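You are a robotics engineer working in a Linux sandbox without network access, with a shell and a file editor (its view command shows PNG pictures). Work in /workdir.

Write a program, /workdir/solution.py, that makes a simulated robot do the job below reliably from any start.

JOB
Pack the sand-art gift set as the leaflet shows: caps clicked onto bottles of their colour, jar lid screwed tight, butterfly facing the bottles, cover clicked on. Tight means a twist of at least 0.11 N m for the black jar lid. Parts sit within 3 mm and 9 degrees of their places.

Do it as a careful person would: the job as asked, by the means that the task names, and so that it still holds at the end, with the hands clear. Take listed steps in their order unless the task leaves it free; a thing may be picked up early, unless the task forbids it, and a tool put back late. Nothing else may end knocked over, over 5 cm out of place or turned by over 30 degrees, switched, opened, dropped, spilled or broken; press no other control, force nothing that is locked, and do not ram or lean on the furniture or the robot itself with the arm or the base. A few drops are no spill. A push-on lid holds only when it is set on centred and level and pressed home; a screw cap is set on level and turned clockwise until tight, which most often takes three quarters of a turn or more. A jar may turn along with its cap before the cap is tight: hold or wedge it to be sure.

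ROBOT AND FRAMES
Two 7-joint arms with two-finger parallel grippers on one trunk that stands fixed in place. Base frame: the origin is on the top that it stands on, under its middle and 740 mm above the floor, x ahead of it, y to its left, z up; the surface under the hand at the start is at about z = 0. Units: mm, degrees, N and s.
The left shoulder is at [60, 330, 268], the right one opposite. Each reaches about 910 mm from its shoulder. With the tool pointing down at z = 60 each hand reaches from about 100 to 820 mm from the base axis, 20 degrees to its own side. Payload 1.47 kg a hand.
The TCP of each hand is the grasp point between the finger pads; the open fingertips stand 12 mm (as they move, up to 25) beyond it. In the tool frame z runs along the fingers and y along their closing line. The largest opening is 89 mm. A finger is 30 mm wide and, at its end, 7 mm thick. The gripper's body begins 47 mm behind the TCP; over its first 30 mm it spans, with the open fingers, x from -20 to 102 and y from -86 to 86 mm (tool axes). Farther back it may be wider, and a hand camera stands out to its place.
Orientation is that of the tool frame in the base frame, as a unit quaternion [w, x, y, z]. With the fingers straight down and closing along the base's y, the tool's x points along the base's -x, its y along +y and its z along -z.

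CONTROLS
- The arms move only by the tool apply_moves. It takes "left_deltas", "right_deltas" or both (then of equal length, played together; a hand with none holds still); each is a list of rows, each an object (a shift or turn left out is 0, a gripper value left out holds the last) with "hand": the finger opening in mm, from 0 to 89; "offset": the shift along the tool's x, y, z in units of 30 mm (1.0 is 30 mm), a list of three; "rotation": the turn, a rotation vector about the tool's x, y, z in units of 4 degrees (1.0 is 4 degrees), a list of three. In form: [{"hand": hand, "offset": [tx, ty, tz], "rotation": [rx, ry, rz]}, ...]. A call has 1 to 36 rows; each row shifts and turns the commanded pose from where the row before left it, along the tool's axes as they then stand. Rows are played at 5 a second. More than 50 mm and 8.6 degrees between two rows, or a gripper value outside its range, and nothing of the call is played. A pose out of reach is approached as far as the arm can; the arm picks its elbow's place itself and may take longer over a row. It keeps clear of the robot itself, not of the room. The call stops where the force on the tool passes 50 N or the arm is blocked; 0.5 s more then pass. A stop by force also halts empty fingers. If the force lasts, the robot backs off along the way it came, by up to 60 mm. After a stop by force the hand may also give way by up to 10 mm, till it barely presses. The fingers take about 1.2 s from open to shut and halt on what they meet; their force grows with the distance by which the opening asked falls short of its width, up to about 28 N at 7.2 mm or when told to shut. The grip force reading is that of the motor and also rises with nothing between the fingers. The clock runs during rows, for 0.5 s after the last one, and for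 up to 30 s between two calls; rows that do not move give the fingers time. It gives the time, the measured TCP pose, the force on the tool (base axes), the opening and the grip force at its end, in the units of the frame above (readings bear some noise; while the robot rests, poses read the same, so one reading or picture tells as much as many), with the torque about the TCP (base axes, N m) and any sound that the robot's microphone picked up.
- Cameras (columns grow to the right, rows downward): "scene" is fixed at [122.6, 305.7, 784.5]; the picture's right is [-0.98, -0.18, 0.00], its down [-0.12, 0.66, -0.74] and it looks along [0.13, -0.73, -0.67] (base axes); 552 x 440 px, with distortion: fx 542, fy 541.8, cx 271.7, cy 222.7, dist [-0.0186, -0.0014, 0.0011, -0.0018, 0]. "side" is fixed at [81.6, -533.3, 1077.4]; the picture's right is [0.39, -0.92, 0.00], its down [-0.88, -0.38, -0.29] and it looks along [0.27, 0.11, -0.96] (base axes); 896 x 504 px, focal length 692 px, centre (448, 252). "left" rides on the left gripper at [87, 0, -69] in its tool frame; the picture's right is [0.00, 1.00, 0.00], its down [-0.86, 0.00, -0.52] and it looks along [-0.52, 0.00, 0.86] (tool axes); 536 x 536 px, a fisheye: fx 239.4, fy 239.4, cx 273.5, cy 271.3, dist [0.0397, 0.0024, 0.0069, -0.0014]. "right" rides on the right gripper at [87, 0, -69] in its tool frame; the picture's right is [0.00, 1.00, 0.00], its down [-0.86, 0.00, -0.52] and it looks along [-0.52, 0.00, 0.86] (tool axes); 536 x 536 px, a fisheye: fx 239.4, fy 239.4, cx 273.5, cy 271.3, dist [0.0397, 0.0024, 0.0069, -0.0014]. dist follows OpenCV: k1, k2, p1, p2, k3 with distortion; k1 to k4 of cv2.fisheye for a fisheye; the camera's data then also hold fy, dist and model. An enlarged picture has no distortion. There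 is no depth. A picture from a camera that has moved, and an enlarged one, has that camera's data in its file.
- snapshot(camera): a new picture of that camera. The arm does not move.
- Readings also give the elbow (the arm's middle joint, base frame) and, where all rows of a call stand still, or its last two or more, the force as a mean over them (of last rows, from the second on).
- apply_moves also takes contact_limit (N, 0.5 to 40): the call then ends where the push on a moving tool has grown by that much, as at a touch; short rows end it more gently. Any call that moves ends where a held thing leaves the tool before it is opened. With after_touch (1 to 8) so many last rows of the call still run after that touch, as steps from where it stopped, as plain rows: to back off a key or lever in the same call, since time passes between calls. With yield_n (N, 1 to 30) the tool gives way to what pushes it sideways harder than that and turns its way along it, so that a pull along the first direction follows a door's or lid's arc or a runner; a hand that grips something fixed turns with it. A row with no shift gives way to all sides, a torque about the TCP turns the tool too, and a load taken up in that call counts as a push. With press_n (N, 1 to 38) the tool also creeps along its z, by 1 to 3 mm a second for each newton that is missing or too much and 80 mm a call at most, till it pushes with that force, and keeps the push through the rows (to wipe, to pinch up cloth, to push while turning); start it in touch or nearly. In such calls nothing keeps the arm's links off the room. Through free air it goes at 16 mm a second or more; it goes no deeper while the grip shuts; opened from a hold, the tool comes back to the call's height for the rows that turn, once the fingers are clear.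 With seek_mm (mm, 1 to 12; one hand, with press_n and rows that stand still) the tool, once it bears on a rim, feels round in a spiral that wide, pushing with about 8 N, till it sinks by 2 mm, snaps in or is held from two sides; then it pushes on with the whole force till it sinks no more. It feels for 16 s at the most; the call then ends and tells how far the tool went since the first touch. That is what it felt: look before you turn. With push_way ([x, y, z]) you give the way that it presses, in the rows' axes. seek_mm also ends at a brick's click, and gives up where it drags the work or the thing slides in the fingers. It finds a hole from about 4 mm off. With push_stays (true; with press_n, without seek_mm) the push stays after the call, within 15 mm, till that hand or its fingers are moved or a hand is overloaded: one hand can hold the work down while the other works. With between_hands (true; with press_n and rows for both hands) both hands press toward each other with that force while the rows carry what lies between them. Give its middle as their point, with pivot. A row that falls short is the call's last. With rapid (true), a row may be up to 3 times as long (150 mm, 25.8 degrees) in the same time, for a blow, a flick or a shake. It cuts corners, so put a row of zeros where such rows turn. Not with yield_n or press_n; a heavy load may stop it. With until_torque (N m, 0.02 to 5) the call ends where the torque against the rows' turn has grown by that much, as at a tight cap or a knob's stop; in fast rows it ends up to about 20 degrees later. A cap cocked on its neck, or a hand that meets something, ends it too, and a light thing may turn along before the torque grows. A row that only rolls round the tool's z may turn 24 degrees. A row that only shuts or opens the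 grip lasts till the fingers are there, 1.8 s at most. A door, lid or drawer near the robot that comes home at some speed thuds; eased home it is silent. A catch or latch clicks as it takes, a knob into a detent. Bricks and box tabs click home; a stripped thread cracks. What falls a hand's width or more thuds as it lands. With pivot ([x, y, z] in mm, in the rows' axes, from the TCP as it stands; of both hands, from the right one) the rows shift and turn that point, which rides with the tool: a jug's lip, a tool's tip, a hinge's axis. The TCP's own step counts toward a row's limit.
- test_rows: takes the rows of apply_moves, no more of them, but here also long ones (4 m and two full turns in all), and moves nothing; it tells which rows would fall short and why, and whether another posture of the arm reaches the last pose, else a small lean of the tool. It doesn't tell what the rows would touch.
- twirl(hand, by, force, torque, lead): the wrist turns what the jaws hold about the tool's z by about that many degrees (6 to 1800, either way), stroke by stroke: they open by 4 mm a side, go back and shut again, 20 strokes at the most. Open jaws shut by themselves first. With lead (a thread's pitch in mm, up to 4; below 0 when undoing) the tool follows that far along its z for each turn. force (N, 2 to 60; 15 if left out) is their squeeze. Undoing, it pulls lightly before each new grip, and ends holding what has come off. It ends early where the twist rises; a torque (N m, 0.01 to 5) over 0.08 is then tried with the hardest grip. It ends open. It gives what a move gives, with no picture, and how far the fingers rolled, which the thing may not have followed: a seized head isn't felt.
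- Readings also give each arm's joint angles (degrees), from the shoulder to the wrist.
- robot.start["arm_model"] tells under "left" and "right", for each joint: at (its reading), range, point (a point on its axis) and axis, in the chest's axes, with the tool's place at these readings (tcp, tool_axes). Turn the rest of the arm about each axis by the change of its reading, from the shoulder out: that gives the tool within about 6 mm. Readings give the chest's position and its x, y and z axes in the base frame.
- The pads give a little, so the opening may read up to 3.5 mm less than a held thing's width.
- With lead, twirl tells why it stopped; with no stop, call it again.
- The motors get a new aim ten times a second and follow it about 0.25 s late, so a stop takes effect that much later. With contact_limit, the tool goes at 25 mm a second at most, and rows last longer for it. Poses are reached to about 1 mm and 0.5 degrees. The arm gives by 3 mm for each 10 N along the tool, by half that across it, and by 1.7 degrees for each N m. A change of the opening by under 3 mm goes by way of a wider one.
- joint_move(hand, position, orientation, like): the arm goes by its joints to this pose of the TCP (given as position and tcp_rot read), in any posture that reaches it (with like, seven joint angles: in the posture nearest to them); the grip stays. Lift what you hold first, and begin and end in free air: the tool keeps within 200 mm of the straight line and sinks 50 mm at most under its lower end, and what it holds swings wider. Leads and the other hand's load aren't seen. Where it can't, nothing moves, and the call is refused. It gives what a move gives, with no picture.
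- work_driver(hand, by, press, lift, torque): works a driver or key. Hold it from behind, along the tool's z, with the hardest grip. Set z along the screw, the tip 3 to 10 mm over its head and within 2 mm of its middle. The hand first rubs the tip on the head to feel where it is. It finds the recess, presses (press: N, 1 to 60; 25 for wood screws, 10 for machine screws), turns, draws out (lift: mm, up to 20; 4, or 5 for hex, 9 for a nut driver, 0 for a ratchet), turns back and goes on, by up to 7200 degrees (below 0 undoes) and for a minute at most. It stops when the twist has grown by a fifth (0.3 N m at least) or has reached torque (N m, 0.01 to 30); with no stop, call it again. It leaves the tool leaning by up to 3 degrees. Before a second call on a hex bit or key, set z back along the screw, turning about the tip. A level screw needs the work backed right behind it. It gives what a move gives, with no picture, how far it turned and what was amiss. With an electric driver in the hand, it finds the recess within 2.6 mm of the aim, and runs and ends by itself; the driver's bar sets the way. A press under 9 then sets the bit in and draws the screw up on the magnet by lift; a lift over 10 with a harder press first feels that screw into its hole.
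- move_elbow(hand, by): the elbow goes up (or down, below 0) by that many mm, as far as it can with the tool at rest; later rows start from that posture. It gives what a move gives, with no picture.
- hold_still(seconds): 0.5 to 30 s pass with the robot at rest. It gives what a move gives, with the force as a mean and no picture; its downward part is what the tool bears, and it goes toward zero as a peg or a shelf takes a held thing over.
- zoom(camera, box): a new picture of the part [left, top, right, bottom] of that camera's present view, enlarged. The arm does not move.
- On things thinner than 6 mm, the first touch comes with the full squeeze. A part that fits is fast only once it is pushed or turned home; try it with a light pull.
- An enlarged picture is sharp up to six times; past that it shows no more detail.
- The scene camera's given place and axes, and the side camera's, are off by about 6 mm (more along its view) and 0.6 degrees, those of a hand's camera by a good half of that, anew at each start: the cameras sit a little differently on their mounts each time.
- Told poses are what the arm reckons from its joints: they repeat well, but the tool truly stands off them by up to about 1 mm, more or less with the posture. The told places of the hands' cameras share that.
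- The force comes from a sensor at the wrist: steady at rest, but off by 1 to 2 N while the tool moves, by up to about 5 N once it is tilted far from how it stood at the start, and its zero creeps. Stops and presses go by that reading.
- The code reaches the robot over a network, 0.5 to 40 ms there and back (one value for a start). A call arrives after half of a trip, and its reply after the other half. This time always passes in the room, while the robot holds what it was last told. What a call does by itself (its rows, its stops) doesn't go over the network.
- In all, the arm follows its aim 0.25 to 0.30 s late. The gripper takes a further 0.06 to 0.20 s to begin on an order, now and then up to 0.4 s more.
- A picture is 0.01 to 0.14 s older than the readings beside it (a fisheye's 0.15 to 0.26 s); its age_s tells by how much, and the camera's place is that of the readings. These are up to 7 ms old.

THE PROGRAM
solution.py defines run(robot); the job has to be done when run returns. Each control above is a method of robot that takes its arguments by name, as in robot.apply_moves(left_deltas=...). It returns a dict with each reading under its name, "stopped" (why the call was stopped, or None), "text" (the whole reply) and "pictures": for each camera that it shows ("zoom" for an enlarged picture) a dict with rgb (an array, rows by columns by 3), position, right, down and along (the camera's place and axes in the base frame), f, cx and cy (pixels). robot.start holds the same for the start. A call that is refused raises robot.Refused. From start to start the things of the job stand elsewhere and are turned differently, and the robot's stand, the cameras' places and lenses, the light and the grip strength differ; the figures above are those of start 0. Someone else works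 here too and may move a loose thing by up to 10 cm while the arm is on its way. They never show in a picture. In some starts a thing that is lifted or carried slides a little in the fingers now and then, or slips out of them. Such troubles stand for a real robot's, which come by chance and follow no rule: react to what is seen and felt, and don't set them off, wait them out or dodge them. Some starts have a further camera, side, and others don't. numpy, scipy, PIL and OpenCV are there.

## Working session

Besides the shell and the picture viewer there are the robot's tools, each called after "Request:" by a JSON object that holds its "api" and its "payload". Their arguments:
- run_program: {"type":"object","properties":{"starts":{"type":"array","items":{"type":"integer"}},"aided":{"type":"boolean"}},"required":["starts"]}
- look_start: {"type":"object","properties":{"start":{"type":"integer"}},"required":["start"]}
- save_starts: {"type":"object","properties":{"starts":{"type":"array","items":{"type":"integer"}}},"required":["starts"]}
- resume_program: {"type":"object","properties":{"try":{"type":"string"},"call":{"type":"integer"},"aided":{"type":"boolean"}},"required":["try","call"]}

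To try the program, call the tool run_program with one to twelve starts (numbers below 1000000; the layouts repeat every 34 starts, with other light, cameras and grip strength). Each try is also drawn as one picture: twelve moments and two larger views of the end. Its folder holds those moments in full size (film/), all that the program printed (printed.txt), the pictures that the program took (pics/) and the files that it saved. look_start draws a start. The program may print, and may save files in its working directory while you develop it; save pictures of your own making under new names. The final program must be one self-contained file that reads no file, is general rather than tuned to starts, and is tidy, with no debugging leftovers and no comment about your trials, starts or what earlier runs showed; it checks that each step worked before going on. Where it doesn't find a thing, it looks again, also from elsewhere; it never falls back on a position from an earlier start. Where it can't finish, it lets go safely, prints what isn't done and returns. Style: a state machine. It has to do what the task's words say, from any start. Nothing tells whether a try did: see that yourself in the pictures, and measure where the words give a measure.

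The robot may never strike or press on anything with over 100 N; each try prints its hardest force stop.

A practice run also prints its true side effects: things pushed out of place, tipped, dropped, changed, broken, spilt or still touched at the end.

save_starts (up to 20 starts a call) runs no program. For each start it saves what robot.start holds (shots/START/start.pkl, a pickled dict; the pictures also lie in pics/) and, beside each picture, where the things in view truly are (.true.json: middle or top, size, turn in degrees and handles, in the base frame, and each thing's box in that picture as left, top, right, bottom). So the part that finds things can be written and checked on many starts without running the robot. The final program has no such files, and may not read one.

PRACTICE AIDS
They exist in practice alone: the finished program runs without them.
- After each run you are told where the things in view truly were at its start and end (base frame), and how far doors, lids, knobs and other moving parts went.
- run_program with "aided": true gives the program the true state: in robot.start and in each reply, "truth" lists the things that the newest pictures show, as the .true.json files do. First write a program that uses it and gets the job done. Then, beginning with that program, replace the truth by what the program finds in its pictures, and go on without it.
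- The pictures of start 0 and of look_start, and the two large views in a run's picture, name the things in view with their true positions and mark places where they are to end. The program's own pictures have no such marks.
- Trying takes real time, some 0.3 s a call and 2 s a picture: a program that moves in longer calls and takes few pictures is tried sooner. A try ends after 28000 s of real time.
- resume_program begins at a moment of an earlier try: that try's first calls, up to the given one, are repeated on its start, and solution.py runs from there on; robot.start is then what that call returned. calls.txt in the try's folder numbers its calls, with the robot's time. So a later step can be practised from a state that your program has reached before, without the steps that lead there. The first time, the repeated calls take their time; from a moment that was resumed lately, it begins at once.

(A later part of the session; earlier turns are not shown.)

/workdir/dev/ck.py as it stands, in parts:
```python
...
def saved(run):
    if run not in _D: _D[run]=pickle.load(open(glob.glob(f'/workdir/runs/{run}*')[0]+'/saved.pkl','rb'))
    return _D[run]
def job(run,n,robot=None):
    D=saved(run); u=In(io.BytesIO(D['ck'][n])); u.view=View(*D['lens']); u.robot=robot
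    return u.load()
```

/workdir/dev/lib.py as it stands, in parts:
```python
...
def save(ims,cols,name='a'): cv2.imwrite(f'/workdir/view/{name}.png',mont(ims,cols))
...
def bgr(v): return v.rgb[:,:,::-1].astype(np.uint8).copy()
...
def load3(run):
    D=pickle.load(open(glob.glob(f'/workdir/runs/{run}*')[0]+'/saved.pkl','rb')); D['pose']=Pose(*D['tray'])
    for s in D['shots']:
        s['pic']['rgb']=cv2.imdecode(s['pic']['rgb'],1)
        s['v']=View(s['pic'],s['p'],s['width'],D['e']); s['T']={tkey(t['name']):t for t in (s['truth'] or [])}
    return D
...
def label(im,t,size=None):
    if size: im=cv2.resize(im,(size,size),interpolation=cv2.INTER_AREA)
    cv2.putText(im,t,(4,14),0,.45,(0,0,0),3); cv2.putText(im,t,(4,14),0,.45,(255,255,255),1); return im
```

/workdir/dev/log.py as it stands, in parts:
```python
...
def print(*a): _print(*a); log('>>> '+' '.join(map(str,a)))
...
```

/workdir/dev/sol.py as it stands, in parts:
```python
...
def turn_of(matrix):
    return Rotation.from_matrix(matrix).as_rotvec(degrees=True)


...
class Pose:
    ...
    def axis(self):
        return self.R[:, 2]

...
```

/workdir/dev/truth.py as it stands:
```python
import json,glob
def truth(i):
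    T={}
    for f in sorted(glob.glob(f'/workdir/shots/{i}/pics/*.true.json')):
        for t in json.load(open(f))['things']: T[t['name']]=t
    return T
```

```bash
cd /workdir; cat src/65_world.py src/70_scout.py
```

```text
# ---------------------------------------------------------------- what is known of the parts


class Part:
    """A piece of the set. Its seat is a pose in the tray's frame, or in that of the part it goes on."""

    def __init__(self, name, shape, paint, seat, host=None):
        self.name, self.shape, self.paint, self.seat, self.host = name, shape, paint, Pose(seat), host
        self.packed = self.fastened = self.staged = False
        self.tries, self.not_at = 0, []
        self.move_to(None)

    def move_to(self, pose, exact=False):
        self.pose, self.exact, self.solids = pose, exact, self.shape.solids(pose) if pose else []

    @property
    def middle(self):
        return self.pose.at(self.shape.middle)


def gift_set():
    """The parts in the leaflet's order."""
    def well(name, z=WELL_FLOOR):
        return (*WELLS[name][:2], z)

    bottles = [Part(f"{colour} bottle", BOTTLE, colour, well(colour)) for colour in COLOURS]
    caps = [Part(f"{host.paint} cap", CAP, host.paint, (0, 0, 44), host) for host in bottles]
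    jar = Part("jar", JAR, "gold", well("jar"))
    return [*bottles, *caps, jar, Part("lid", LID, "black", (0, 0, 34), jar),
            Part("funnel", FUNNEL, "orange", well("funnel", TRAY_TOP - 14)),
            Part("tube", TUBE, "sticks", well("tube")), Part("brush", BRUSH, "teal", well("brush")),
            Part("card", CARD, "lime", (56, 0, WELL_FLOOR)), Part("cover", COVER, "purple", (0, 0, WELL_FLOOR))]


class World:
    """The room, the parts and the arms, and the moves that the working arm can make among them."""

    def __init__(self, room, parts, arm, idle_arm):
        self.room, self.parts, self.arm, self.idle_arm = room, parts, arm, idle_arm
        self.surveyed = False

    def obstacles(self, *ignored):
        """What stands on the ground. Till a survey is complete, the parts may be anywhere."""
        parts = [solid for part in self.parts if part not in ignored for solid in part.solids]
        unknown = [] if self.surveyed else [self.room.work_area]
        return self.room.furniture + parts + unknown + self.idle_arm.solids()

    def space(self, carried=None, hold=None):
        load = load_balls(carried.shape, hold.pose) if hold else ()
        return Space(self.arm, self.room.grounds + self.obstacles(carried), self.arm.width, load)

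    def go_to(self, posture, carried=None, hold=None):
        self.arm.travel(posture, self.space(carried, hold), self.room.tray.at((-80, 20, 260)))

    def seat(self, part):
        frame = self.room.tray if part.host is None else Pose(part.host.pose.p, self.room.tray.R)
        return frame @ part.seat

    def off_seat(self, part):
        """How far a part is from its seat: sideways, upward and in degrees."""
        seat = self.seat(part)
        shift = part.pose.p - seat.p
        turned = min(np.linalg.norm(turn_of(part.pose.R @ twin.R.T)) for twin in part.shape.twins(seat, 2))
        return np.linalg.norm(shift[:2]), shift[2], turned

    def source(self, part, spare=SPARE_OPENINGS[0]):
        return Site(self.arm, part.shape, part.shape.twins(part.pose, 1.5 * spare), self.room.supports,
                    self.obstacles(part), spare=spare)

    def skewed_source(self, part, spare):
        """For a part in a tight corner: the fingers close askew, and turn it or pinch it as it lies."""
        skews = [(pose, 1.5 * abs(skew)) for skew in (-36, -24, -12, 12, 24, 36)
                 for pose in part.shape.twins(nudged(part.shape, part.pose, np.append(np.zeros(5), skew)), 10)]
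        poses, costs = zip(*skews)
        return Site(self.arm, part.shape, poses, self.room.supports, self.obstacles(part), np.array(costs),
                    spare, part.solids)

    def home(self, part):
        grounds = self.room.grounds + (part.host.solids if part.host else [])
        return Site(self.arm, part.shape, part.shape.twins(self.seat(part)), grounds,
                    self.obstacles(part, part.host))

    def stage(self, part, tilt):
        """Roomy places to leave the part at this tilt; if lying, then handy to be stood up."""
        solids, poses, costs = self.obstacles(part), [], []
        space = Space(self.arm, self.room.grounds + solids, 40)
        for (spot, cost), yaw in product(free_spots(self.room, solids, part.pose.p), range(0, 360, 30)):
            pose = resting(part.shape, spot, spin(2, yaw) @ spin(1, tilt))
            poses += part.shape.twins(pose, 180) if tilt else [pose]
            if tilt > 45:
                righting = Pose(spot + 45 * UP, tool_axes(yaw, 55))
                cost += min(space.best_posture(righting, READY)[1], 100)
                cost += 5 * max(15 - space.hand_gap([righting])[0], 0)
            costs += [cost] * (len(poses) - len(costs))
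        if not poses:
            raise Trouble(f"no room to put the {part.name} down")
        return Site(self.arm, part.shape, poses, self.room.grounds, solids, np.array(costs) - min(costs))

    def best_from(self, source, part):
        """The best move from the source: to the part's seat, or to where it is easier to take."""
        shape, tilt = part.shape, part.pose.tilt
        holds = [hold for hold in shape.holds if shape.can_seat(hold)]
        best = best_move(holds, source, self.home(part)) if part.host is None or tilt < 10 else None
        best, least = (best._replace(seats=True), best.cost) if best else (None, np.inf)
        goals = [(50, 0)] + [(80, shape.lean)] * (tilt > shape.lean > 0)
        goals += [(150 if rest > tilt - 15 else 100, rest) for rest in shape.rests[1:] if rest < tilt + 15]
        for extra, goal in goals:
            extra += 300 * (part.staged and abs(goal - tilt) < 15)
            move = best_move(shape.holds, source, self.stage(part, goal)) if least > extra + 80 else None
            if move and move.cost + extra < least:
                best, least = move, move.cost + extra
        return best

    def rescue(self, part):
        """A move that gets a part out of a tight corner."""
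        stage = self.stage(part, min(part.shape.rests, key=lambda tilt: abs(tilt - part.pose.tilt)))
        moves = [best_move(part.shape.holds, self.skewed_source(part, spare), stage) for spare in (7.0, 13.0)]
        return min(filter(None, moves), key=lambda move: move.cost, default=None)

    def plan(self, part):
        for spare in SPARE_OPENINGS:
            move = self.best_from(self.source(part, spare), part)
            if move:
                return move
        return self.rescue(part)

    def doubtful(self, part, move):
        """A part whose place is known only roughly, and which the move passes narrowly or which may bar it."""
        for other in self.parts:
            if other is not part and other.pose and not other.exact:
                if move is None:
                    if other.solids[-1].distance(part.middle) < 80:
                        return other
                    continue
                tools = [station.tool + lift * UP for station in (move.take, move.put) for lift in (0, 20, 40)]
                if Space(self.arm, other.solids, move.take.opening).hand_gap(tools).min() < 11:
                    return other
        return None

    def plan_put(self, part, hold, may_seat):
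        """The rest of a move for a part that is in the hand already."""
        if may_seat and part.shape.can_seat(hold):
            station = self.home(part).best_station(hold)
            if station:
                return Move(hold, None, station, station.cost, True)
        for tilt in part.shape.rests:
            station = self.stage(part, tilt).best_station(hold)
            if station:
                return Move(hold, None, station, station.cost, False)
        raise Trouble(f"no way to put the {part.name} down")

    def viewpoint(self, target, eyes, costs):
        """The best posture in which the arm's camera looks at the target from one of the eyes."""
        space, rolls = self.space(), np.arange(0, 360, 20)
        tools = [tool_for_view(eye, target, roll) for eye in eyes for roll in rolls]
        costs = np.repeat(costs, len(rolls)) + 0.5 * angle_between([tool.axis for tool in tools], -UP)
        gaps = space.hand_gap(tools)
        costs = np.where(gaps > TRAVEL_MARGIN + 4, costs + np.maximum(35 - gaps, 0), np.inf)
        best, least = None, np.inf
        for i in np.argsort(costs):
            if costs[i] + 12 >= least:
                break
            posture, cost = space.best_posture(tools[i], self.arm.q)
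            if cost + costs[i] < least:
                best, least = posture, cost + costs[i]
        if best is None:
            raise Trouble("no place to look from")
        return best

    def look_from(self, target, eyes, costs):
        self.go_to(self.viewpoint(target, eyes, costs))
        self.arm.rest()

    def close_views(self, part, count):
        """Enlarged views of the part from sides that differ."""
        shape, middle = part.shape, part.middle
        bearings, slopes = np.array(list(product(range(0, 360, 30), (20, 32, 44)))).T
        eyes = middle + (150 + shape.size) * (spin(2, bearings) @ spin(1, slopes))[..., 2]
        points, solids = part.pose.at(shape.skin.points[::5]), self.obstacles(part)
        costs = np.array([-200 * in_sight(eye, points, solids).mean() for eye in eyes]) - 1.5 * slopes
        views = []
        for _ in range(count):
            self.look_from(middle, eyes, costs)
            views.append(self.arm.zoom(middle, shape.size + 24))
            costs += 3 * np.maximum(55 - angle_between(eyes - middle, views[-1].pose.p - middle), 0)
        return views


def tool_for_view(eye, target, roll):
    """The tool's pose in which the camera sees the target from the eye, a little above the fingers."""
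    along = unit(target - eye)
    down = unit(heading(roll) - along * (heading(roll) @ along))
    return Pose(eye, np.column_stack([np.cross(down, along), down, along]) @ spin(0, -15)) @ CAMERA_MOUNT.inverse()
# ---------------------------------------------------------------- keeping track of the parts

LOOKOUTS = np.array([  # the camera's place and what it looks at, in the tray's frame
    [(-40, 0, 330), (0, 0, 0)], [(-60, 210, 330), (-20, 240, 0)], [(-190, 280, 310), (-240, 290, 0)],
    [(-170, 50, 310), (-230, 40, 0)], [(-200, -200, 310), (-290, -220, 0)],
    [(-40, -210, 310), (-30, -220, 0)], [(110, -255, 300), (170, -270, 0)]], float)
TRAY_LOOKOUTS = np.array([*([80 * heading(bearing) + 230 * UP, TRAY_TOP * UP] for bearing in (250, 180, 110)),
                          *LOOKOUTS[[0, 1, 3, 5]]])
LEVELS = (0, MAT_TOP, WELL_FLOOR, TRAY_TOP)


class Scout:
    """Finds the parts with the working arm's camera."""

    def __init__(self, world):
        self.world, self.arm, self.white, self.surveys = world, world.arm, None, 0

    def go_to_lookout(self, eye, target):
        shifts = np.array(list(product((0, 40), (0, 40), (0, 30))))
        tray = self.world.room.tray
        self.world.look_from(tray.at(target), tray.at(eye + shifts), np.linalg.norm(shifts, axis=1))

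    def tray_views(self, lookouts):
        views = []
        for eye, target in lookouts:
            self.go_to_lookout(eye, target)
            views.append(self.arm.zoom(self.world.room.tray.at(TRAY_TOP * UP), 115))
        return views

    def evidence(self, views):
        return [Evidence(view, self.white) for view in views]

    def finder(self, part, evidence):
        others = [(other.paint, solid) for other in self.world.parts
                  if other is not part and (other is not part.host or other.paint == part.paint or not other.packed)
                  for solid in (other.solids[:1] if other.shape is COVER else other.solids)]
        return Finder(part, evidence, self.world.room.painted + others, self.world.room)

    def screens(self, part):
        """What may hide the part's edges."""
        others = [solid for other in self.world.parts if other is not part for solid in other.solids]
        return self.world.room.furniture + [self.world.room.mat] + others

    def survey(self):
        """Looks over the whole work place, each time from other places, and finds the loose parts anew."""
        room, loose = self.world.room, [part for part in self.world.parts if not part.packed]
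        shift, views = 45 * heading(100 * self.surveys) * (self.surveys > 0), []
        self.surveys += 1
        for eye, target in LOOKOUTS:
            self.go_to_lookout(eye + shift, target)
            views.append(self.arm.snapshot())
            self.world.surveyed = False
        for part in loose:
            part.move_to(None)
        self.white = white_point(views, room)
        evidence, grid = self.evidence(views), room.tray.at(level_grid((-400, -335), (280, 400), 0, 5))
        for kind in (Slab, Turned):
            offers = [(part, match) for part in loose if isinstance(part.shape, kind)
                      for match in self.offers(part, evidence, grid)]
            for part, match in share_out(offers).items() if offers else ():
                part.move_to(match.pose)
        self.world.surveyed = True

    def offers(self, part, evidence, grid):
        """Where the part may be. A place counts for little once a close look has not found it there."""
        finder = self.finder(part, evidence)
        matches = finder.search(grid, 10, 2)
        if part.host is None or part.host.packed:
            matches.append(finder.match(self.world.seat(part)))
        for match in matches:
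            middle = match.pose.at(part.shape.middle)
            misses = sum(np.linalg.norm(middle - place) < 20 for place in part.not_at)
            if match.share > 0.05:
                yield match._replace(score=match.score * 0.1 ** misses)

    def inspect(self, part):
        """Pins the part's pose down from close by. Tells whether it is there."""
        shape, screens, ground = part.shape, self.screens(part), self.world.room.tray.p[2]
        views = self.world.close_views(part, 2)
        finder = self.finder(part, self.evidence(views))
        matches = finder.search(part.middle * [1, 1, 0] + level_grid((-24, -24), (24, 24), 0, 4), 1, 4)
        fits = [fit_pose(views, shape, guess, ANY_WAY, screens, reach)
                for guess in [part.pose] + [match.pose for match in matches] for reach in (5, 2.2)]
        pose, edges = max(fits, key=lambda fit: fit[1] + finder.match(fit[0]).share)
        paint = finder.match(pose).share
        note("inspect", part, pose, edges=edges, paint=paint)
        if edges < 0.3 or paint < 0.05 or edges + paint < 0.7:
            part.not_at.append(part.middle)
            return False
        at_rest = settled(shape, pose, ground)
        if at_rest:
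            pose = fit_pose(views, shape, at_rest, ON_LEVEL, screens, 2.2)[0]
        part.move_to(pose, exact=True)
        note("settled", part, pose)
        return True

    def refit(self, part, spread):
        """The part's pose as it shows from where the hand stands; None if it is not there."""
        self.arm.rest()
        view = self.arm.zoom(part.middle, part.shape.size + 18)
        pose, edges = fit_pose([view], part.shape, part.pose, spread, self.screens(part), 3.5)
        paint = self.finder(part, self.evidence([view])).match(pose).share
        note("refit", part, pose, edges=edges, paint=paint, shift=pose.at(part.shape.middle) - part.middle)
        return None if paint < 0 and edges + paint < 0.4 else pose if edges > 0.35 else part.pose

    def gone(self, parts, views):
        """Those of the parts that the views show not to be where they were."""
        evidence = self.evidence(views)
        shares = [self.finder(part, evidence).improve(part.middle, part.pose.R, part.pose.tilt < 1).share
                  for part in parts]
        note("gone", None, None, shares={part.name: round(float(share), 2) for part, share in zip(parts, shares)})
        return [part for part, share in zip(parts, shares) if share < -0.25]

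    def in_hand(self, part, hold, view):
        """The hold as the view shows it: the part may have slid down, or swung between the fingers."""
        down = unit(-UP @ view.tool.R * [1, 0, 1])
        pads = Pose((0, 0, fingertip(hold.width) - 7))

        def slid(x):
            shift = x[0] * down + x[1] * np.cross(Y, down) + x[2] * Y
            return (pads + shift) @ Pose((0, 0, 0), spin(1, x[3]) @ spin(0, x[4])) @ pads.inverse() @ hold.pose

        def fit(guess, spread, reach):
            x, share = fit_edges([view], part.shape, lambda x, _: view.tool @ slid(guess + x), spread, reach)
            return share, guess + x

        unmoved = fit(np.zeros(5), [0.4, 0.4, 0.2, 0.4, 0.3], 1.8)[0]
        share, x = max((fit(np.array([slide, 0, 0, swing, 0]), [3, 0.4, 0.2, 3, 0.3], 4)
                        for slide, swing in product((0, 6, 12), (0, -14, 14))),
                       key=lambda found: found[0] - 0.01 * abs(found[1][3]))
        note("in hand", part, view.tool @ hold.pose, unmoved=unmoved, share=share, x=x)
        return hold._replace(pose=slid(x)) if share - 0.01 * abs(x[3]) > unmoved + 0.15 else hold

    def seat_shift(self, part, hold, view):
        """How far the part's seat shows off its reckoned place, as the arm stands."""
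        screens = self.screens(part.host or part) + part.shape.solids(view.tool @ hold.pose)
        screens = [solid for solid in screens if solid is not self.world.room.insert]
        shape, pose = (part.host.shape, part.host.pose) if part.host else (TrayTop(), self.world.room.tray)
        x, share = fit_edges([view], shape, lambda x, _: pose + (*x, 0), [1, 1], 2.5, solids=screens)
        note("seat", None, None, share=share, x=x)
        return np.append(x, 0) * (share > 0.35)


def settled(shape, pose, ground):
    """The pose at rest on something level, if it is nearly that."""
    tilt = min(shape.rests, key=lambda rest: abs(rest - pose.tilt))
    axis = spin(2, np.degrees(np.arctan2(pose.axis[1], pose.axis[0]))) @ spin(1, tilt) @ UP
    middle, R = pose.at(shape.middle), shortest_turn(pose.axis, axis) @ pose.R
    rests = [resting(shape, np.append(middle[:2], ground + level), R) for level in LEVELS]
    nearest = min(rests, key=lambda rest: abs(rest.at(shape.middle)[2] - middle[2]))
    return nearest if abs(tilt - pose.tilt) < 11 and abs(nearest.at(shape.middle)[2] - middle[2]) < 3 else None
```

```bash
cd /workdir; cat src/80_job.py; cat dev/log.py; cat dev/ck.py dev/tools_sub.py dev/brief.sh dev/build.py
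```

```text
# ---------------------------------------------------------------- the job

State = Enum("State", "FIND_TRAY CALIBRATE SURVEY CHOOSE AUDIT INSPECT PLAN APPROACH TAKE CARRY SET_DOWN INSERT "
                      "CLICK RELEASE SCREW CHECK RECOVER FINISH DONE")
PARKED = np.array([-45, -10, 0, 110, 0, 80, -135.0])
MOST_TRIES, MOST_TROUBLES = 10, 8
ENTRY_DEPTH = {CAP: 9, LID: 8}  # how far a part goes down over its host; the others go into the tray
LOOSE_HEIGHT = {CAP: 3, LID: 4, COVER: 3}  # how far it stands above its seat till it is fastened
CLICK_FORCES = {CAP: (14, 19), COVER: (14, 22, 30, 38)}
TIGHTENING_TWISTS = (0.19, 0.19, 0.19, 0.17, 0.16, 0.15, 0.14)
FROM_ABOVE = Hold(Pose((0, 0, fingertip(40.4) + 1.5), DOWN).inverse(), 40.4, 0)


class Job:
    """The state machine. Each state is a method that does one step, checks it and names the next state."""

    def __init__(self, robot):
        self.robot, self.arm, self.idle_arm = robot, Arm(robot, "right"), Arm(robot, "left")
        self.parts, self.world, self.scout = gift_set(), None, None
        self.part = self.move = self.hold = None
        self.state, self.troubles, self.audited = State.FIND_TRAY, 0, False

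    def run(self):
        while self.state is not State.DONE:
            note("state", self.part, None, state=self.state.name)
            try:
                self.state = getattr(self, self.state.name.lower())()
            except (Trouble, self.robot.Refused) as trouble:
                print(f"{self.state.name}, {self.part.name if self.part else 'start'}: {trouble}")
                self.troubles += 1
                self.state = (State.DONE if self.state is State.FINISH else
                              State.RECOVER if self.troubles < MOST_TROUBLES else State.FINISH)
        left = [part.name for part in self.parts if not part.packed]
        print("Not done: " + ", ".join(left) if left else "The gift set is packed.")

    # ---- getting to know the place

    def find_tray(self):
        views = [self.arm.first_view, self.idle_arm.first_view]
        for shift in (-120, -120, 360, None):
            score, tray = max(map(spot_tray, views), key=lambda pair: pair[0])
            note("tray", None, tray, score=score)
            if score > 0.45:
                self.world = World(Room(tray), self.parts, self.arm, self.idle_arm)
                self.scout = Scout(self.world)
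                return State.CALIBRATE
            if shift:
                self.idle_arm.line(self.idle_arm.aim + shift * Y, contact_limit=8)
                self.idle_arm.rest()
                views = [self.idle_arm.snapshot()]
        print("The tray is nowhere to be seen.")
        return State.DONE

    def calibrate(self):
        """Parks the idle arm, and measures the tray's place and how the camera sits on the working hand."""
        World(self.world.room, self.parts, self.idle_arm, self.arm).go_to(PARKED)
        self.arm.grip(0)
        views = self.scout.tray_views(TRAY_LOOKOUTS)
        mount_error, tray, share = calibrate(views, spot_tray(views[1])[1])
        note("calibrated", None, tray, share=share, error=mount_error)
        if share < 0.4:
            raise Trouble("the tray's holes do not show clearly")
        self.arm.mount_error, self.world.room = mount_error, Room(tray)
        return State.SURVEY

    def survey(self):
        self.arm.grip(0)
        for _ in range(3):
            self.scout.survey()
            note("survey", None, None, parts=self.parts)
            if all(part.pose for part in self.parts):
                break
        return State.CHOOSE

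    def choose(self):
        part = next((part for part in self.parts if not part.packed), None)
        if part is not self.part:
            self.part, self.troubles, self.arm.shunned = part, 0, []
        if part is None or part.tries >= MOST_TRIES:
            return State.FINISH
        if part.pose is None:
            raise Trouble("not found")
        return State.AUDIT if part.shape is COVER and not self.audited else State.INSPECT

    def audit(self):
        """Makes sure that everything is still in its place before the cover goes on."""
        missing = self.scout.gone([part for part in self.parts if part.packed], self.scout.tray_views(TRAY_LOOKOUTS[:3]))
        for part in missing:
            part.packed = False
        self.audited = True
        return State.CHOOSE

    # ---- taking a part

    def inspect(self):
        part = self.part
        part.tries += 1
        if not self.scout.inspect(part):
            raise Trouble("not where it was seen")
        if part.host is None or part.host.packed:
            sideways, above, turned = self.world.off_seat(part)
            if sideways < 2.5 and turned < 7 and above < LOOSE_HEIGHT.get(part.shape, 0) + 2.5:
                if part.shape not in LOOSE_HEIGHT or part.fastened and above < 1.5:
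                    return self.packed()
                if part.shape is LID:
                    return State.SCREW
        return State.PLAN

    def plan(self):
        """Chooses a move, and looks closely at the parts that the hand will pass narrowly."""
        for _ in self.parts:
            self.move = self.world.plan(self.part)
            doubtful = self.world.doubtful(self.part, self.move)
            note("plan", self.part, None, move=self.move, doubtful=doubtful and doubtful.name)
            if doubtful is None:
                break
            if not self.scout.inspect(doubtful):
                raise Trouble(f"the {doubtful.name} is not where it was seen")
        if self.move is None:
            raise Trouble("no way to take it")
        return State.APPROACH

    def approach(self):
        """Goes to just above the part, and makes sure that it and its neighbours have not been moved."""
        part, take = self.part, self.move.take
        self.arm.grip(take.opening)
        self.world.go_to(take.posture)
        pose = self.scout.refit(part, SLIGHTLY)
        if pose is None:
            raise Trouble("no longer there")
        near = [other for other in self.parts if other.pose and other is not part and not other.packed
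                and np.linalg.norm(other.middle - part.middle) < 220]
        for other in self.scout.gone(near, [self.arm.snapshot()]) if near and self.troubles < 3 else ():
            raise Trouble(f"the {other.name} is no longer there")
        self.move = self.move._replace(take=take._replace(tool=pose @ part.pose.inverse() @ take.tool))
        part.move_to(pose, exact=True)
        return State.TAKE

    def take(self):
        take = self.move.take
        self.grasp(take.tool, self.move.hold)
        self.hold = self.move.hold
        self.arm.line(take.tool + take.lift * UP, 12)
        self.check_hold()
        return State.CARRY

    def grasp(self, tool, hold):
        self.arm.place(tool + 36 * UP)
        if self.arm.lower(tool, 7, step=5) > 2.5:
            raise Trouble("the fingers met something on their way down")
        self.arm.grip(0)
        self.arm.rest()
        note("grasp", self.part, tool @ hold.pose, width=self.arm.width, wanted=hold.width, force=self.arm.force)
        if not -4 < self.arm.width - hold.width < 3 or self.arm.width < 2:
            self.arm.grip(hold.width + SPARE_OPENINGS[1])
            raise Trouble("the fingers did not close on it")

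    def is_held(self):
        return self.hold is not None and self.arm.width > max(self.hold.width - 5, 2)

    def check_hold(self):
        self.arm.rest()
        if not self.is_held():
            raise Trouble("it slipped out of the fingers")

    # ---- putting it down

    def look_at_hold(self):
        """Measures how the part sits in the fingers, in a view that also shows what is below it."""
        self.check_hold()
        middle = (self.arm.pose @ self.hold.pose).at(self.part.shape.middle)
        view = self.arm.zoom(middle - 10 * UP, self.part.shape.size + 28)
        self.hold = self.scout.in_hand(self.part, self.hold, view)
        return view

    def put_pose(self):
        return self.move.put.part @ self.hold.pose.inverse()

    def carry(self):
        self.world.go_to(self.move.put.posture, self.part, self.hold)
        self.look_at_hold()
        change = self.move.put.tool.inverse() @ self.put_pose()
        if np.linalg.norm(change.p) > 5 or np.linalg.norm(turn_of(change.R)) > 5:
            print(f"The {self.part.name} has slid in the fingers.")
            self.move = self.world.plan_put(self.part, self.hold, self.move.seats)
            return State.CARRY
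        return State.INSERT if self.move.seats else State.SET_DOWN

    def set_down(self):
        part, tool = self.part, self.put_pose()
        self.arm.place(tool + 20 * UP)
        if self.arm.lower(tool + -5 * UP, 3, step=2) > 17:
            raise Trouble("something is in the way")
        pose = self.move.put.part
        if pose.tilt <= part.shape.lean + 1:
            pose = Pose(np.append(pose.p[:2], self.world.room.floor(pose.p)), shortest_turn(pose.axis, UP) @ pose.R)
        part.move_to(pose)
        part.staged = True
        return State.RELEASE

    def insert(self):
        """Lines the part up just above its seat and lowers it in; feels for the way in if it bears on the rim."""
        part, arm = self.part, self.arm
        hover = (ENTRY_DEPTH.get(part.shape, TRAY_TOP - WELL_FLOOR) + 7) * UP
        arm.place(self.put_pose() + hover)
        view = self.look_at_hold()
        tool = self.put_pose() + self.scout.seat_shift(part, self.hold, view)
        arm.place(tool + hover)
        arm.tare()
        allowed = LOOSE_HEIGHT.get(part.shape, 1) + 2.5
        short = arm.lower(tool + -4 * UP, 6, step=2.5) - 4
        note("insert", part, arm.pose @ self.hold.pose, short=short, force=arm.force - arm.free_force, sounds=arm.sounds)
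        if short > allowed:
            arm.press(10, seek_mm=4)
            short = arm.pose.p[2] - tool.p[2]
            note("seek", part, arm.pose @ self.hold.pose, short=short, text=arm.stopped)
            arm.ease()
        self.check_hold()
        if short > allowed:
            raise Trouble("it does not go in")
        part.move_to(self.move.put.part + LOOSE_HEIGHT[LID] * (part.shape is LID) * UP, exact=True)
        return State.CLICK if part.shape in CLICK_FORCES else State.RELEASE

    def click(self):
        """Presses a cap or the cover home, harder till it is heard to click."""
        for force in CLICK_FORCES[self.part.shape]:
            self.arm.press(force)
            note("click", self.part, self.arm.pose @ self.hold.pose, force=self.arm.force - self.arm.free_force, sounds=self.arm.sounds)
            self.part.fastened = "snap" in self.arm.sounds or "click" in self.arm.sounds
            if self.part.fastened:
                break
        self.arm.ease()
        return State.RELEASE

    def release(self):
        self.let_go(self.move.put)
        if not self.move.seats:
            return State.CHOOSE
        return State.SCREW if self.part.shape is LID else State.CHECK

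    def let_go(self, station):
        self.arm.grip(station.opening)
        self.hold, self.arm.sounds = None, ""
        if self.arm.width < station.opening - 3:
            self.arm.rest()
        if not self.arm.line(self.arm.aim + station.lift * UP, 15):
            raise Trouble("the hand does not come free")

    def screw(self):
        """Turns the lid on in strokes. The hand presses down all the while, so that the jar stays still."""
        lid, arm = self.part, self.arm
        station = self.world.home(lid).best_station(FROM_ABOVE)
        if station is None:
            raise Trouble("no room to turn it")
        arm.grip(station.opening)
        self.world.go_to(station.posture)
        pose = self.scout.refit(lid, SLIGHTLY)
        if pose is None:
            raise Trouble("it is not on the jar")
        arm.tare()
        grip = Pose(pose.p, spin(2, arm.q[6] + 75) @ station.part.R) @ FROM_ABOVE.pose.inverse()
        self.grasp(grip, FROM_ABOVE)
        lowest = self.world.seat(lid).p[2] - pose.p[2]
        for strokes in range(6):
            if self.stroke(grip + max(-1.2 * strokes, lowest) * UP, 10, 0.07, 10):
                break
        force = 19
        for twist in TIGHTENING_TWISTS:
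            lid.fastened = self.stroke(grip + lowest * UP, force, twist, 4)
            if lid.fastened:
                break
            force += 2 if arm.pose.p[2] > grip.p[2] + lowest - 5 else -3
        lid.move_to(self.world.seat(lid), exact=True)
        self.let_go(station)
        return State.CHECK

    def stroke(self, grip, force, twist, speed):
        """Takes the lid anew and turns it. Tells whether the twist was reached, with the fingers still on it."""
        arm = self.arm
        if np.linalg.norm(turn_of(grip.R.T @ arm.pose.R)) + np.linalg.norm(grip.p - arm.pose.p) > 2:
            arm.grip(FROM_ABOVE.width + SPARE_OPENINGS[0])
            arm.aim = arm.pose
            arm.line(grip)
            arm.grip(0)
        arm.press(force, [{}] * 3 + [{"rotation": [0, 0, speed / 4]}] * 15, until_torque=twist)
        reached = "torque" in str(arm.stopped) and arm.pose.p[2] > grip.p[2] - 13
        note("stroke", None, None, press=force, until=twist, turned=turn_of(grip.R.T @ arm.pose.R)[2], twist=arm.torque[2], force=arm.force, dz=arm.pose.p - grip.p, q7=arm.q[6], reached=reached)
        arm.ease()
        return reached

    def check(self):
        """Looks whether the part sits at its seat. In doubt, it is inspected from all sides."""
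        part = self.part
        pose = self.scout.refit(part, IN_SEAT)
        if pose is None or pose is part.pose or part.shape in LOOSE_HEIGHT and not part.fastened:
            return State.INSPECT
        part.move_to(pose, exact=True)
        sideways, above, turned = self.world.off_seat(part)
        return self.packed() if sideways < 2.2 and abs(above) < 1.5 and turned < 6 else State.INSPECT

    def packed(self):
        part = self.part
        part.move_to(self.world.seat(part), exact=True)
        part.packed = True
        note("packed", part, part.pose)
        return State.CHOOSE

    # ---- when something goes wrong, and the end

    def recover(self):
        """Backs away upward. What is still in the hand is put down, and then everything is looked at again."""
        self.arm.shunned.append(self.arm.goal)
        if self.world.room.floor(self.arm.pose.p) + 150 > self.arm.pose.p[2]:
            self.arm.line(self.arm.aim + 45 * UP, 8, contact_limit=10)
        if self.is_held():
            self.move = self.world.plan_put(self.part, self.hold, False)
            return State.CARRY
        self.hold = None
        return State.SURVEY if self.arm.mount_error.any() else State.CALIBRATE

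    def finish(self):
        """Lets go of whatever is in the hand, low down, and takes the hand clear."""
        if self.is_held():
            self.arm.lower(self.arm.aim + -self.arm.aim.p[2] * UP, 4)
            self.arm.grip(self.hold.width + SPARE_OPENINGS[0])
            self.arm.line(self.arm.aim + 60 * UP)
        self.scout.go_to_lookout(*LOOKOUTS[3])
        return State.DONE


def run(robot):
    Job(robot).run()
import pickle, time, traceback
np.set_printoptions(precision=2,suppress=True,linewidth=200)
SHOTS=[]; LOG=open('log.txt','w'); SPY=None; T0=time.process_time()
def key(n):
    w=n.split(); return w[0]+' '+w[-1] if w[-1] in('bottle','cap') else 'card' if 'card' in n else w[-1]
class Spy:
    def __init__(s,robot): s.robot=robot; s.truth={}; s.n=0; s.pics=0; s.state=''; s.note(robot.start)
    def note(s,r):
        for t in r.get('truth') or []: s.truth[key(t['name'])]=dict(t,at=s.n)
        if 'right_position' in r: s.last=r
    def __getattr__(s,n):
        a=getattr(s.robot,n)
        if n in('start','Refused'): return a
        def f(**k):
            s.n+=1
            try: r=a(**k)
            except s.robot.Refused as e: s.n-=REFUSED_UNCOUNTED; log(f'    !! {n} refused: {e}'); raise
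            s.note(r)
            if r.get('heard'): log(f'    !! heard {r["heard"]} in {n}')
            if r.get('stopped') and 'changed by as much' not in r['stopped']: log(f'    !! {n} stopped: {r["stopped"][:260]}')
            if n in('zoom','snapshot'):
                c=k['camera']; s.pics+=1; pic=dict(list(r['pictures'].values())[0]); pic['rgb']=cv2.imencode('.png',pic['rgb'])[1]
                SHOTS.append(dict(tag=s.state,n=s.n,pic=pic,p=s.last[c+'_position'],width=s.last[c+'_gripper_width'],truth=r.get('truth')))
            return r
        return f
def log(s): LOG.write(s+'\n'); LOG.flush()
def fmt(v):
    if isinstance(v,(float,np.floating)): return f'{v:.2f}'
    if isinstance(v,Move): return f"c{v.cost:.0f} h{v.hold.cost:.0f} w{v.hold.width:.0f} p{angle_between(v.hold.pose.axis,-UP):.0f} t{angle_between(v.take.tool.axis,-UP):.0f}/{angle_between(v.put.tool.axis,-UP):.0f} r{v.take.cost:.0f}/{v.put.cost:.0f} lift{v.take.lift:.0f}/{v.put.lift:.0f} open{v.take.opening:.0f} {'seat' if v.seats else 'stage%.0f'%v.put.part.tilt+str((v.put.part.p-JOB.world.room.tray.p).round())}"
    return str(v)
def versus(part,pose):
    t=SPY.truth.get(part.name)
    if not t: return ''
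    c=pose.at(part.shape.middle if part.shape is not COVER else (0,0,51.5))
    return f" err{(c-t['centre']).round(1)} tilt {pose.tilt:.0f}/{t['tilt']}"+('' if SPY.n-t['at']<2 else ' (old)')
def note(tag,part,pose,**k):
    if tag=='state':
        checkpoint(); SPY.state=k['state']+' '+(part.name if part else ''); log(f"[{SPY.n} p{SPY.pics} t{SPY.last['time_s']:.0f} cpu{time.process_time()-T0:.0f}] {SPY.state}"); return
    if tag=='survey':
        for p in k['parts']:
            if not p.packed: log(f'    {p.name} '+(f'{(p.middle-JOB.world.room.tray.p).round()}'+versus(p,p.pose) if p.pose else 'NOT FOUND'))
        return
    s=f'  {tag}'+(f' {part.name}' if part and not SPY.state.endswith(part.name) else '')
    if pose: s+=versus(part,pose) or f' {pose.p.round(1)} tilt {pose.tilt:.0f}' if part else f' {pose.p} {turn_of(pose.R)}'
    log(s+' '+' '.join(f'{a}={fmt(v)}' for a,v in k.items()))
_print=print
def print(*a): _print(*a); log('>>> '+' '.join(map(str,a)))
import io
REFUSED_UNCOUNTED=1; RESUME=None; PROBE=None; CK={}
SINGLES='BOTTLE CAP JAR LID FUNNEL TUBE BRUSH CARD COVER'.split()
class Out(pickle.Pickler):
    def persistent_id(s,o):
        if o is SPY: return 'SPY'
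        if isinstance(o,View): return 'view'
        if isinstance(o,State): return 'state '+o.name
        if isinstance(o,type) and globals().get(o.__name__) is o and o.__module__==Job.__module__: return o.__name__
        if isinstance(o,(Turned,Slab)): return next(n for n in SINGLES if globals()[n] is o)
class In(pickle.Unpickler):
    def persistent_load(s,n): return s.view if n=='view' else State[n[6:]] if n.startswith('state ') else globals()[n]
def checkpoint():
    b=io.BytesIO(); Out(b).dump(JOB); CK[SPY.n]=b.getvalue()
def restored(run,n):
    import glob
    D=pickle.load(open(glob.glob(f'/workdir/runs/{run}*')[0]+'/saved.pkl','rb')); u=In(io.BytesIO(D['ck'][n])); u.view=D['lens']=View(*D['lens']); SPY.n=n
    global LENS; LENS=None
    return u.load()
def run(robot):
    global SPY,JOB
    SPY=Spy(robot); JOB=restored(*RESUME) if RESUME else Job(SPY)
    lens=JOB.arm.first_view; cam=camera_on(lens.tool,np.zeros(6)).R
    lens=(dict(rgb=lens.rgb.astype(np.uint8),right=cam[:,0],down=cam[:,1],along=cam[:,2],f=lens.focal[0],fy=lens.focal[1],cx=lens.centre[0],cy=lens.centre[1],dist=lens.bend,model='fisheye'),lens.tool.p,89,np.zeros(6))
    try: PROBE(JOB) if PROBE else JOB.run()
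    except Exception: log(traceback.format_exc()); raise
    finally:
        w=JOB.world
        pickle.dump(dict(shots=SHOTS,ck=CK,lens=lens,e=JOB.arm.mount_error,tray=(w.room.tray.p,w.room.tray.R),white=JOB.scout.white,poses={p.name:(p.pose.p,p.pose.R,p.packed) for p in JOB.parts if p.pose}),open('saved.pkl','wb'))
"""load a Job checkpoint offline"""
from lib import *
import io,sol,time
class In(pickle.Unpickler):
    def persistent_load(s,n):
        if n=='SPY': return s.robot
        return s.view if n=='view' else State[n[6:]] if n.startswith('state ') else getattr(sol,n)
_D={}
def saved(run):
    if run not in _D: _D[run]=pickle.load(open(glob.glob(f'/workdir/runs/{run}*')[0]+'/saved.pkl','rb'))
    return _D[run]
def job(run,n,robot=None):
    D=saved(run); u=In(io.BytesIO(D['ck'][n])); u.view=View(*D['lens']); u.robot=robot
    return u.load()
def sub(f,a,b,n=1):
    f='/workdir/src/'+f if not f.startswith('/') else f
    s=open(f).read(); assert s.count(a)>=1,(f,a)
    if n==1: assert s.count(a)==1,(f,a,s.count(a))
    open(f,'w').write(s.replace(a,b))
def between(f,a,b,new):
    f='/workdir/src/'+f; s=open(f).read(); i=s.index(a); j=s.index(b,i) if b else len(s)
    open(f,'w').write(s[:i]+new+s[j:])
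#!/bin/bash
# condensed log: drops state lines and survey listings
grep -v -E '^\[|^    [a-z ]+ \[|  gone|  settled' "$@" | cut -c1-190
import glob,sys,re
def source(notes=True):
    s='\n\n'.join(open(f).read().rstrip('\n')+'\n' for f in sorted(glob.glob('/workdir/src/*.py')))
    s=s.replace('Rotation\n\n\n# ---','Rotation\n\n# ---',1)
    return s if notes else ''.join(l for l in s.splitlines(True) if not l.lstrip().startswith('note('))
if __name__=='__main__':
    open('/workdir/dev/sol.py','w').write(source()+'\n\ndef note(*a,**k): pass\n')
    if len(sys.argv)>1:
        s=source('final' not in sys.argv)
        for f in sys.argv[1:]:
            if f!='final': s+='\n\n'+open(f).read()
        open('/workdir/solution.py','w').write(s)
```

```bash
cd /workdir; ls runs | tail -20; cat dev/lib.py; cat dev/pics.py; cat dev/p3.py; ls shots | head -50; ls runs/033_start147 runs/033_start147/film
```

```text
029_start106
029_start109
029_start112
029_start114
029_start115
029_start129
030_start102
031_start102
032_start102
033_start136
033_start139
033_start140
033_start145
033_start146
033_start147
033_start150
033_start151
033_start168
034_start145
035_start145
import sys,pickle; sys.path.insert(0,'/workdir/dev')
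from sol import *
from montage import mont
np.set_printoptions(precision=2,suppress=True,linewidth=160)
def load(run):
    D=pickle.load(open(f'/workdir/runs/{run}/saved.pkl','rb'))
    for s in D['shots']:
        s['v']=View(s['pic'],s['p'],s['width'],np.zeros(6)); s['T']={t['name']:t for t in (s['truth'] or [])}
    vs=[s['v'] for s in D['shots'] if s['tag']=='tray']; e,tray,_=calibrate(vs,spot_tray(vs[0])[1])
    e,tray,_=calibrate(vs+[s['v'] for s in D['shots'] if s['tag']=='survey' and s['v'].bend is not None],tray)
    for s in D['shots']: s['v'].pose=camera_on(s['v'].tool,e)
    D['e'],D['pose']=e,tray
    return D
def shape_of(n):
    c=n.split()[0]
    return BOTTLE if 'bottle' in n else CAP if 'cap' in n else LID if 'lid' in n else JAR if 'jar' in n else FUNNEL if 'funnel' in n else TUBE if 'tube' in n else BRUSH
def draw(v,shape,pose,im=None,solids=(),r=16):
    im=v.rgb[:,:,::-1].astype(np.uint8).copy() if im is None else im
    pts=pose.at(shape.edges(pose.local(v.pose.p))[0])
    for u in v.project(pts[v.sees(pts,solids)]): cv2.circle(im,tuple((u*16).round().astype(int)),r,(255,255,0),-1,cv2.LINE_AA,4)
    return im
def plane(v,o,ex,ey,u0,u1,v0,v1,res,step=5,gain=1.):
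    U,V=np.meshgrid(np.arange(u0,u1,1/res),np.arange(v1,v0,-1/res))
    im=np.clip(v.colours(v.project(o+U[...,None]*ex+V[...,None]*ey))[:,:,::-1]*gain,0,255).astype(np.uint8).copy()
    for u in range(int(np.ceil(u0/step))*step,int(u1),step):
        c=int(round((u-u0)*res))
        if u%(2*step)==0: cv2.putText(im,str(u),(c-8,10),0,.35,(255,255,0),1)
        for w in range(int(np.ceil(v0/step))*step,int(v1),step):
            r=int(round((v1-w)*res)); cv2.drawMarker(im,(c,r),(255,255,0),cv2.MARKER_CROSS,3,1)
    for w in range(int(np.ceil(v0/step))*step,int(v1),step):
        if w%(2*step)==0: cv2.putText(im,str(w),(2,int(round((v1-w)*res))+4),0,.35,(255,255,0),1)
    return im
def save(ims,cols,name='a'): cv2.imwrite(f'/workdir/view/{name}.png',mont(ims,cols))
def load2(run):
    D=pickle.load(open(f'/workdir/runs/{run}/saved.pkl','rb')); D['pose']=Pose(*D['tray'])
    for s in D['shots']:
        s['v']=View(s['pic'],s['p'],s['width'],D['e']); s['T']={t['name']:t for t in (s['truth'] or [])}
    return D
def bgr(v): return v.rgb[:,:,::-1].astype(np.uint8).copy()
import glob
def load3(run):
    D=pickle.load(open(glob.glob(f'/workdir/runs/{run}*')[0]+'/saved.pkl','rb')); D['pose']=Pose(*D['tray'])
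    for s in D['shots']:
        s['pic']['rgb']=cv2.imdecode(s['pic']['rgb'],1)
        s['v']=View(s['pic'],s['p'],s['width'],D['e']); s['T']={tkey(t['name']):t for t in (s['truth'] or [])}
    return D
def tkey(n):
    w=n.split(); return w[0]+' '+w[-1] if w[-1] in('bottle','cap') else 'card' if 'card' in n else w[-1]
def label(im,t,size=None):
    if size: im=cv2.resize(im,(size,size),interpolation=cv2.INTER_AREA)
    cv2.putText(im,t,(4,14),0,.45,(0,0,0),3); cv2.putText(im,t,(4,14),0,.45,(255,255,255),1); return im
from lib import *
# usage: pics.py run size cols idx...
D=load3(sys.argv[1]); size=int(sys.argv[2]); ims=[]
for a in sys.argv[4:]:
    idx=[int(a)] if a.lstrip('-').isdigit() else [i for i,s in enumerate(D['shots']) if s['tag'].startswith(a)]
    for i in idx: s=D['shots'][i]; ims.append(label(bgr(s['v']),f"{i} n{s['n']} {s['tag']}",size))
save(ims,int(sys.argv[3])); print(D['white'])
from lib import *
import time,sol,glob,os
from truth import truth
from fake import Fake
def key(n):
    w=n.split(); return w[0]+' '+w[-1] if w[-1] in('bottle','cap') else 'card' if 'card' in n else w[-1]
KNOWN=pickle.load(open('/workdir/dev/tilted.pkl','rb')) if os.path.exists('/workdir/dev/tilted.pkl') else {}
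def true_pose(t,shape,tray,rng):
    c=np.array(t['centre'],float)
    if t['tilt']<3: return Pose([c[0],c[1],12.2 if c[2]-shape.height/2>6 else 0])
    away=0 if c[0]>tray.p[0] else 180
    if t['tilt']==90: yaw=min((t['yaw']+90,t['yaw']-90),key=lambda y:abs((y-away+180)%360-180))
    elif t['tilt']<40: yaw=away
    else: yaw=away+rng.uniform(-60,60)
    return resting(shape,c*[1,1,0],spin(2,yaw)@spin(1,t['tilt']))
def make(i,rng):
    T=truth(i); c=np.array(T['butterfly card pack']['centre']); tray=Pose([c[0]+145,c[1]-257.5,0]); room=Room(tray)
    parts=gift_set(); rb=Fake(i,vars(sol)); rb.set('left',np.array([-45,-10,0,110,0,80,-135.])); rb.start=dict(rb.st)
    L,R=Arm(rb,'left'),Arm(rb,'right')
    for n,t in T.items():
        for p in parts:
            if p.name==key(n): p.move_to(Pose(*KNOWN[i,p.name]) if (i,p.name) in KNOWN else true_pose(t,p.shape,tray,rng))
    parts[-1].move_to(tray@Pose((5,246,12.2),spin(2,90*(i in(0,8,12,30)))))
    return World(room,parts,R,L),rb
def desc(m):
    return f"c{m.cost:.0f} h{m.hold.cost:.0f} w{m.hold.width:.0f} p{angle_between(m.hold.pose.axis,-UP):.0f} t{angle_between(m.take.tool.axis,-UP):.0f}/{angle_between(m.put.tool.axis,-UP):.0f} r{m.take.cost:.0f}/{m.put.cost:.0f}"
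def put_arm(W,rb,q,width=None):
    rb.set('right',q)
    if width is not None: rb.st['right_gripper_width']=width
    W.arm.read(rb.st); W.arm.aim=W.arm.pose
STAT=[]
def go(W,rb,what,q,carried=None,hold=None):
    t=time.time(); sp=W.space(carried,hold)
    try: r=sp.route(W.arm.q,q,W.room.tray.at((-80,20,260)))
    except Trouble: print('   NO ROUTE',what,W.arm.q.round(),q.round()); put_arm(W,rb,q); return
    P=np.vstack([W.arm.q,*r]); L=joint_distance(P[1:],P[:-1]).sum(); t=time.time()-t
    Q=np.vstack([np.linspace(a,b,40) for a,b in zip(P,P[1:])]); far=np.minimum(np.abs(Q-P[0]).max(1),np.abs(Q-P[-1]).max(1))>30
    g=sp.gaps(Q[far])[1].min() if far.any() else 45
    if t>4 or L>330 or g<25 or Q[:,5].min()<15: print(f'   route {what}: t{t:.1f} len{L:.0f} hops{len(r)} berth{g:.0f} q6min{Q[:,5].min():.0f}')
    put_arm(W,rb,q)
if __name__=='__main__':
  for i in map(int,sys.argv[1:]):
    rng=np.random.default_rng(i); W,rb=make(i,rng); t00=time.time(); W.surveyed=True
    W.look_from=lambda target,eyes,costs: go(W,rb,'look '+p.name,W.viewpoint(target,eyes,costs))
    W.arm.zoom=lambda *a: namedtuple('V','pose')(camera_on(W.arm.pose,np.zeros(6)))
    put_arm(W,rb,READY*1.+[0,0,0,-20,0,0,0],0)
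    for p in W.parts:
        for k in range(5):
            if not p.pose: print(i,p.name,'unknown'); break
            try: W.close_views(p,2)
            except Trouble as e: print(i,p.name,e)
            t0=time.time(); rel=(p.middle-W.room.tray.p).round(); m=W.plan(p)
            if not m: print(i,p.name,rel,round(p.pose.tilt),'FAIL',round(time.time()-t0,1)); break
            if m.cost>130 or not m.seats or p.pose.tilt>3 or time.time()-t0>10: print(i,p.name,rel,round(p.pose.tilt),'direct' if m.seats else f'stage {m.put.part.tilt:.0f} {(m.put.part.p-W.room.tray.p).round()[:2]}',desc(m),f'o{m.take.opening-m.hold.width:.0f}',round(time.time()-t0,1),m.take.posture.round() if m.take.cost>80 else '',m.put.posture.round() if m.put.cost>80 else '')
            put_arm(W,rb,W.arm.q,m.take.opening); go(W,rb,'approach '+p.name,m.take.posture)
            put_arm(W,rb,W.arm.q,m.hold.width); go(W,rb,'carry '+p.name,m.put.posture,p,m.hold); put_arm(W,rb,W.arm.q,m.put.opening)
            if m.seats: break
            p.staged=True; p.move_to(m.put.part if m.put.part.tilt>45 else Pose([*m.put.part.p[:2],W.room.floor(m.put.part.p)]))
        p.move_to(W.seat(p)); p.packed=True
    print(i,'time',round(time.time()-t00),flush=True)
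0
1
10
11
12
13
14
15
16
17
18
19
2
20
21
22
23
24
25
26
27
28
29
3
30
31
32
33
4
5
6
7
8
9
runs/033_start147:
calls.txt
film
film.png
log.txt
pics
printed.txt
saved.pkl
solution.py

runs/033_start147/film:
00_0s.png
01_34s.png
02_76s.png
03_111s.png
04_158s.png
05_204s.png
06_283s.png
07_350s.png
08_479s.png
09_667s.png
10_743s.png
11_857s.png
```

```bash
cd /workdir; bash dev/brief.sh runs/033_start147/log.txt | tail -30; echo; bash dev/brief.sh runs/033_start168/log.txt | tail -24
```

```text
    !! heard snap in apply_moves
  insert err[ 0.6 -0.1 -1.5] tilt 0/0 short=-0.28 force=[-0.5 -0.8  0.6] sounds=snap
  click err[ 0.5 -0.7 -0.8] tilt 0/1 force=[-4.  -2.3 13. ] sounds=snap
  refit err[ 1.2 -0.3 -1.2] tilt 0/0 edges=0.97 paint=0.72 shift=[ 0.93  0.3  -0.  ]
  packed err[ 0.3 -0.6 -1.2] tilt 0/0 
  inspect err[-0.6 -0.1 -0.8] tilt 91/90 edges=0.90 paint=0.93
  plan move=None doubtful=None
>>> PLAN, blue cap: no way to take it
  inspect err[-0.4  0.  -0.8] tilt 90/90 edges=0.94 paint=0.93
  plan move=None doubtful=None
>>> PLAN, blue cap: no way to take it
  inspect err[-0.1  0.7 -0.3] tilt 90/90 edges=0.92 paint=0.93
  plan move=None doubtful=None
>>> PLAN, blue cap: no way to take it
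  inspect err[-0.3  0.3 -0.5] tilt 90/90 edges=0.90 paint=0.93
  plan move=None doubtful=None
>>> PLAN, blue cap: no way to take it
  inspect err[-0.5  0.1 -0.4] tilt 90/90 edges=0.90 paint=0.93
  plan move=None doubtful=None
>>> PLAN, blue cap: no way to take it
  inspect err[-0.6 -0.2 -0.4] tilt 90/90 edges=0.96 paint=0.92
  plan move=None doubtful=None
>>> PLAN, blue cap: no way to take it
  inspect err[0.1 0.7 0.2] tilt 91/90 edges=0.90 paint=0.92
  plan move=None doubtful=None
>>> PLAN, blue cap: no way to take it
  inspect err[10.5  5.4  0.1] tilt 90/90 edges=0.80 paint=0.77
  plan move=None doubtful=None
>>> PLAN, blue cap: no way to take it
>>> Not done: blue cap, pink cap, jar, lid, funnel, tube, brush, card, cover

  inspect err[-132.8   42.8   22.1] tilt 4/90 edges=0.29 paint=0.63
>>> INSPECT, yellow bottle: not where it was seen
  inspect err[-0.5  0.3 -0.6] tilt 90/90 edges=0.85 paint=0.92
  plan move=None doubtful=None
>>> PLAN, yellow bottle: no way to take it
  inspect err[-0.4  0.4 -0.4] tilt 90/90 edges=0.87 paint=0.85
  plan move=None doubtful=None
>>> PLAN, yellow bottle: no way to take it
  inspect err[-0.5  0.5 -0.5] tilt 90/90 edges=0.86 paint=0.89
  plan move=None doubtful=None
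>>> PLAN, yellow bottle: no way to take it
  inspect err[-0.6  0.4 -0.5] tilt 90/90 edges=0.92 paint=0.86
  plan move=None doubtful=None
>>> PLAN, yellow bottle: no way to take it
  inspect err[-0.4  0.3 -0.2] tilt 90/90 edges=0.90 paint=0.86
  plan move=None doubtful=None
>>> PLAN, yellow bottle: no way to take it
  inspect err[-0.4  0.5 -0.6] tilt 90/90 edges=0.88 paint=0.87
  plan move=None doubtful=None
>>> PLAN, yellow bottle: no way to take it
  inspect err[-0.5  0.5 -0.3] tilt 90/90 edges=0.88 paint=0.88
  plan move=None doubtful=None
>>> PLAN, yellow bottle: no way to take it
>>> Not done: yellow bottle, green bottle, blue bottle, pink bottle, red cap, yellow cap, green cap, blue cap, pink cap, jar, lid, funnel, tube, brush, card, cover
```

```bash
cd /workdir; export PYTHONPATH=dev; python3 dev/build.py; python3 - <<'E'
from ck import *
ims=[]
for run,name in (('033_start147','blue cap'),('033_start168','yellow bottle')):
    D=load3(run); idx=[i for i,s in enumerate(D['shots']) if s['tag']=='INSPECT '+name]
    for i in idx[-4:-1]: ims.append(label(bgr(D['shots'][i]['v']),f'{run} {i}',400))
    ns=sorted(saved(run)['ck']); 
    for n in ns[::-1]:
        J=job(run,n)
        if J.state.name=='PLAN': break
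    p=J.part; T=J.world.room.tray
    print(run,n,p.name,p.pose.p-T.p,p.pose.axis,T.p,turn_of(T.R))
    for o in J.parts:
        if o.pose and np.linalg.norm(o.middle-p.middle)<200: print('  ',o.name,(o.middle-T.p).round(),o.pose.axis.round(2))
save(ims,3)
E
```

```text
Traceback (most recent call last):
  File "<stdin>", line 1, in <module>
  File "/workdir/dev/ck.py", line 2, in <module>
    from lib import *
  File "/workdir/dev/lib.py", line 2, in <module>
    from sol import *
  File "/workdir/dev/sol.py", line 7, in <module>
    import cv2
ModuleNotFoundError: No module named 'cv2'
```

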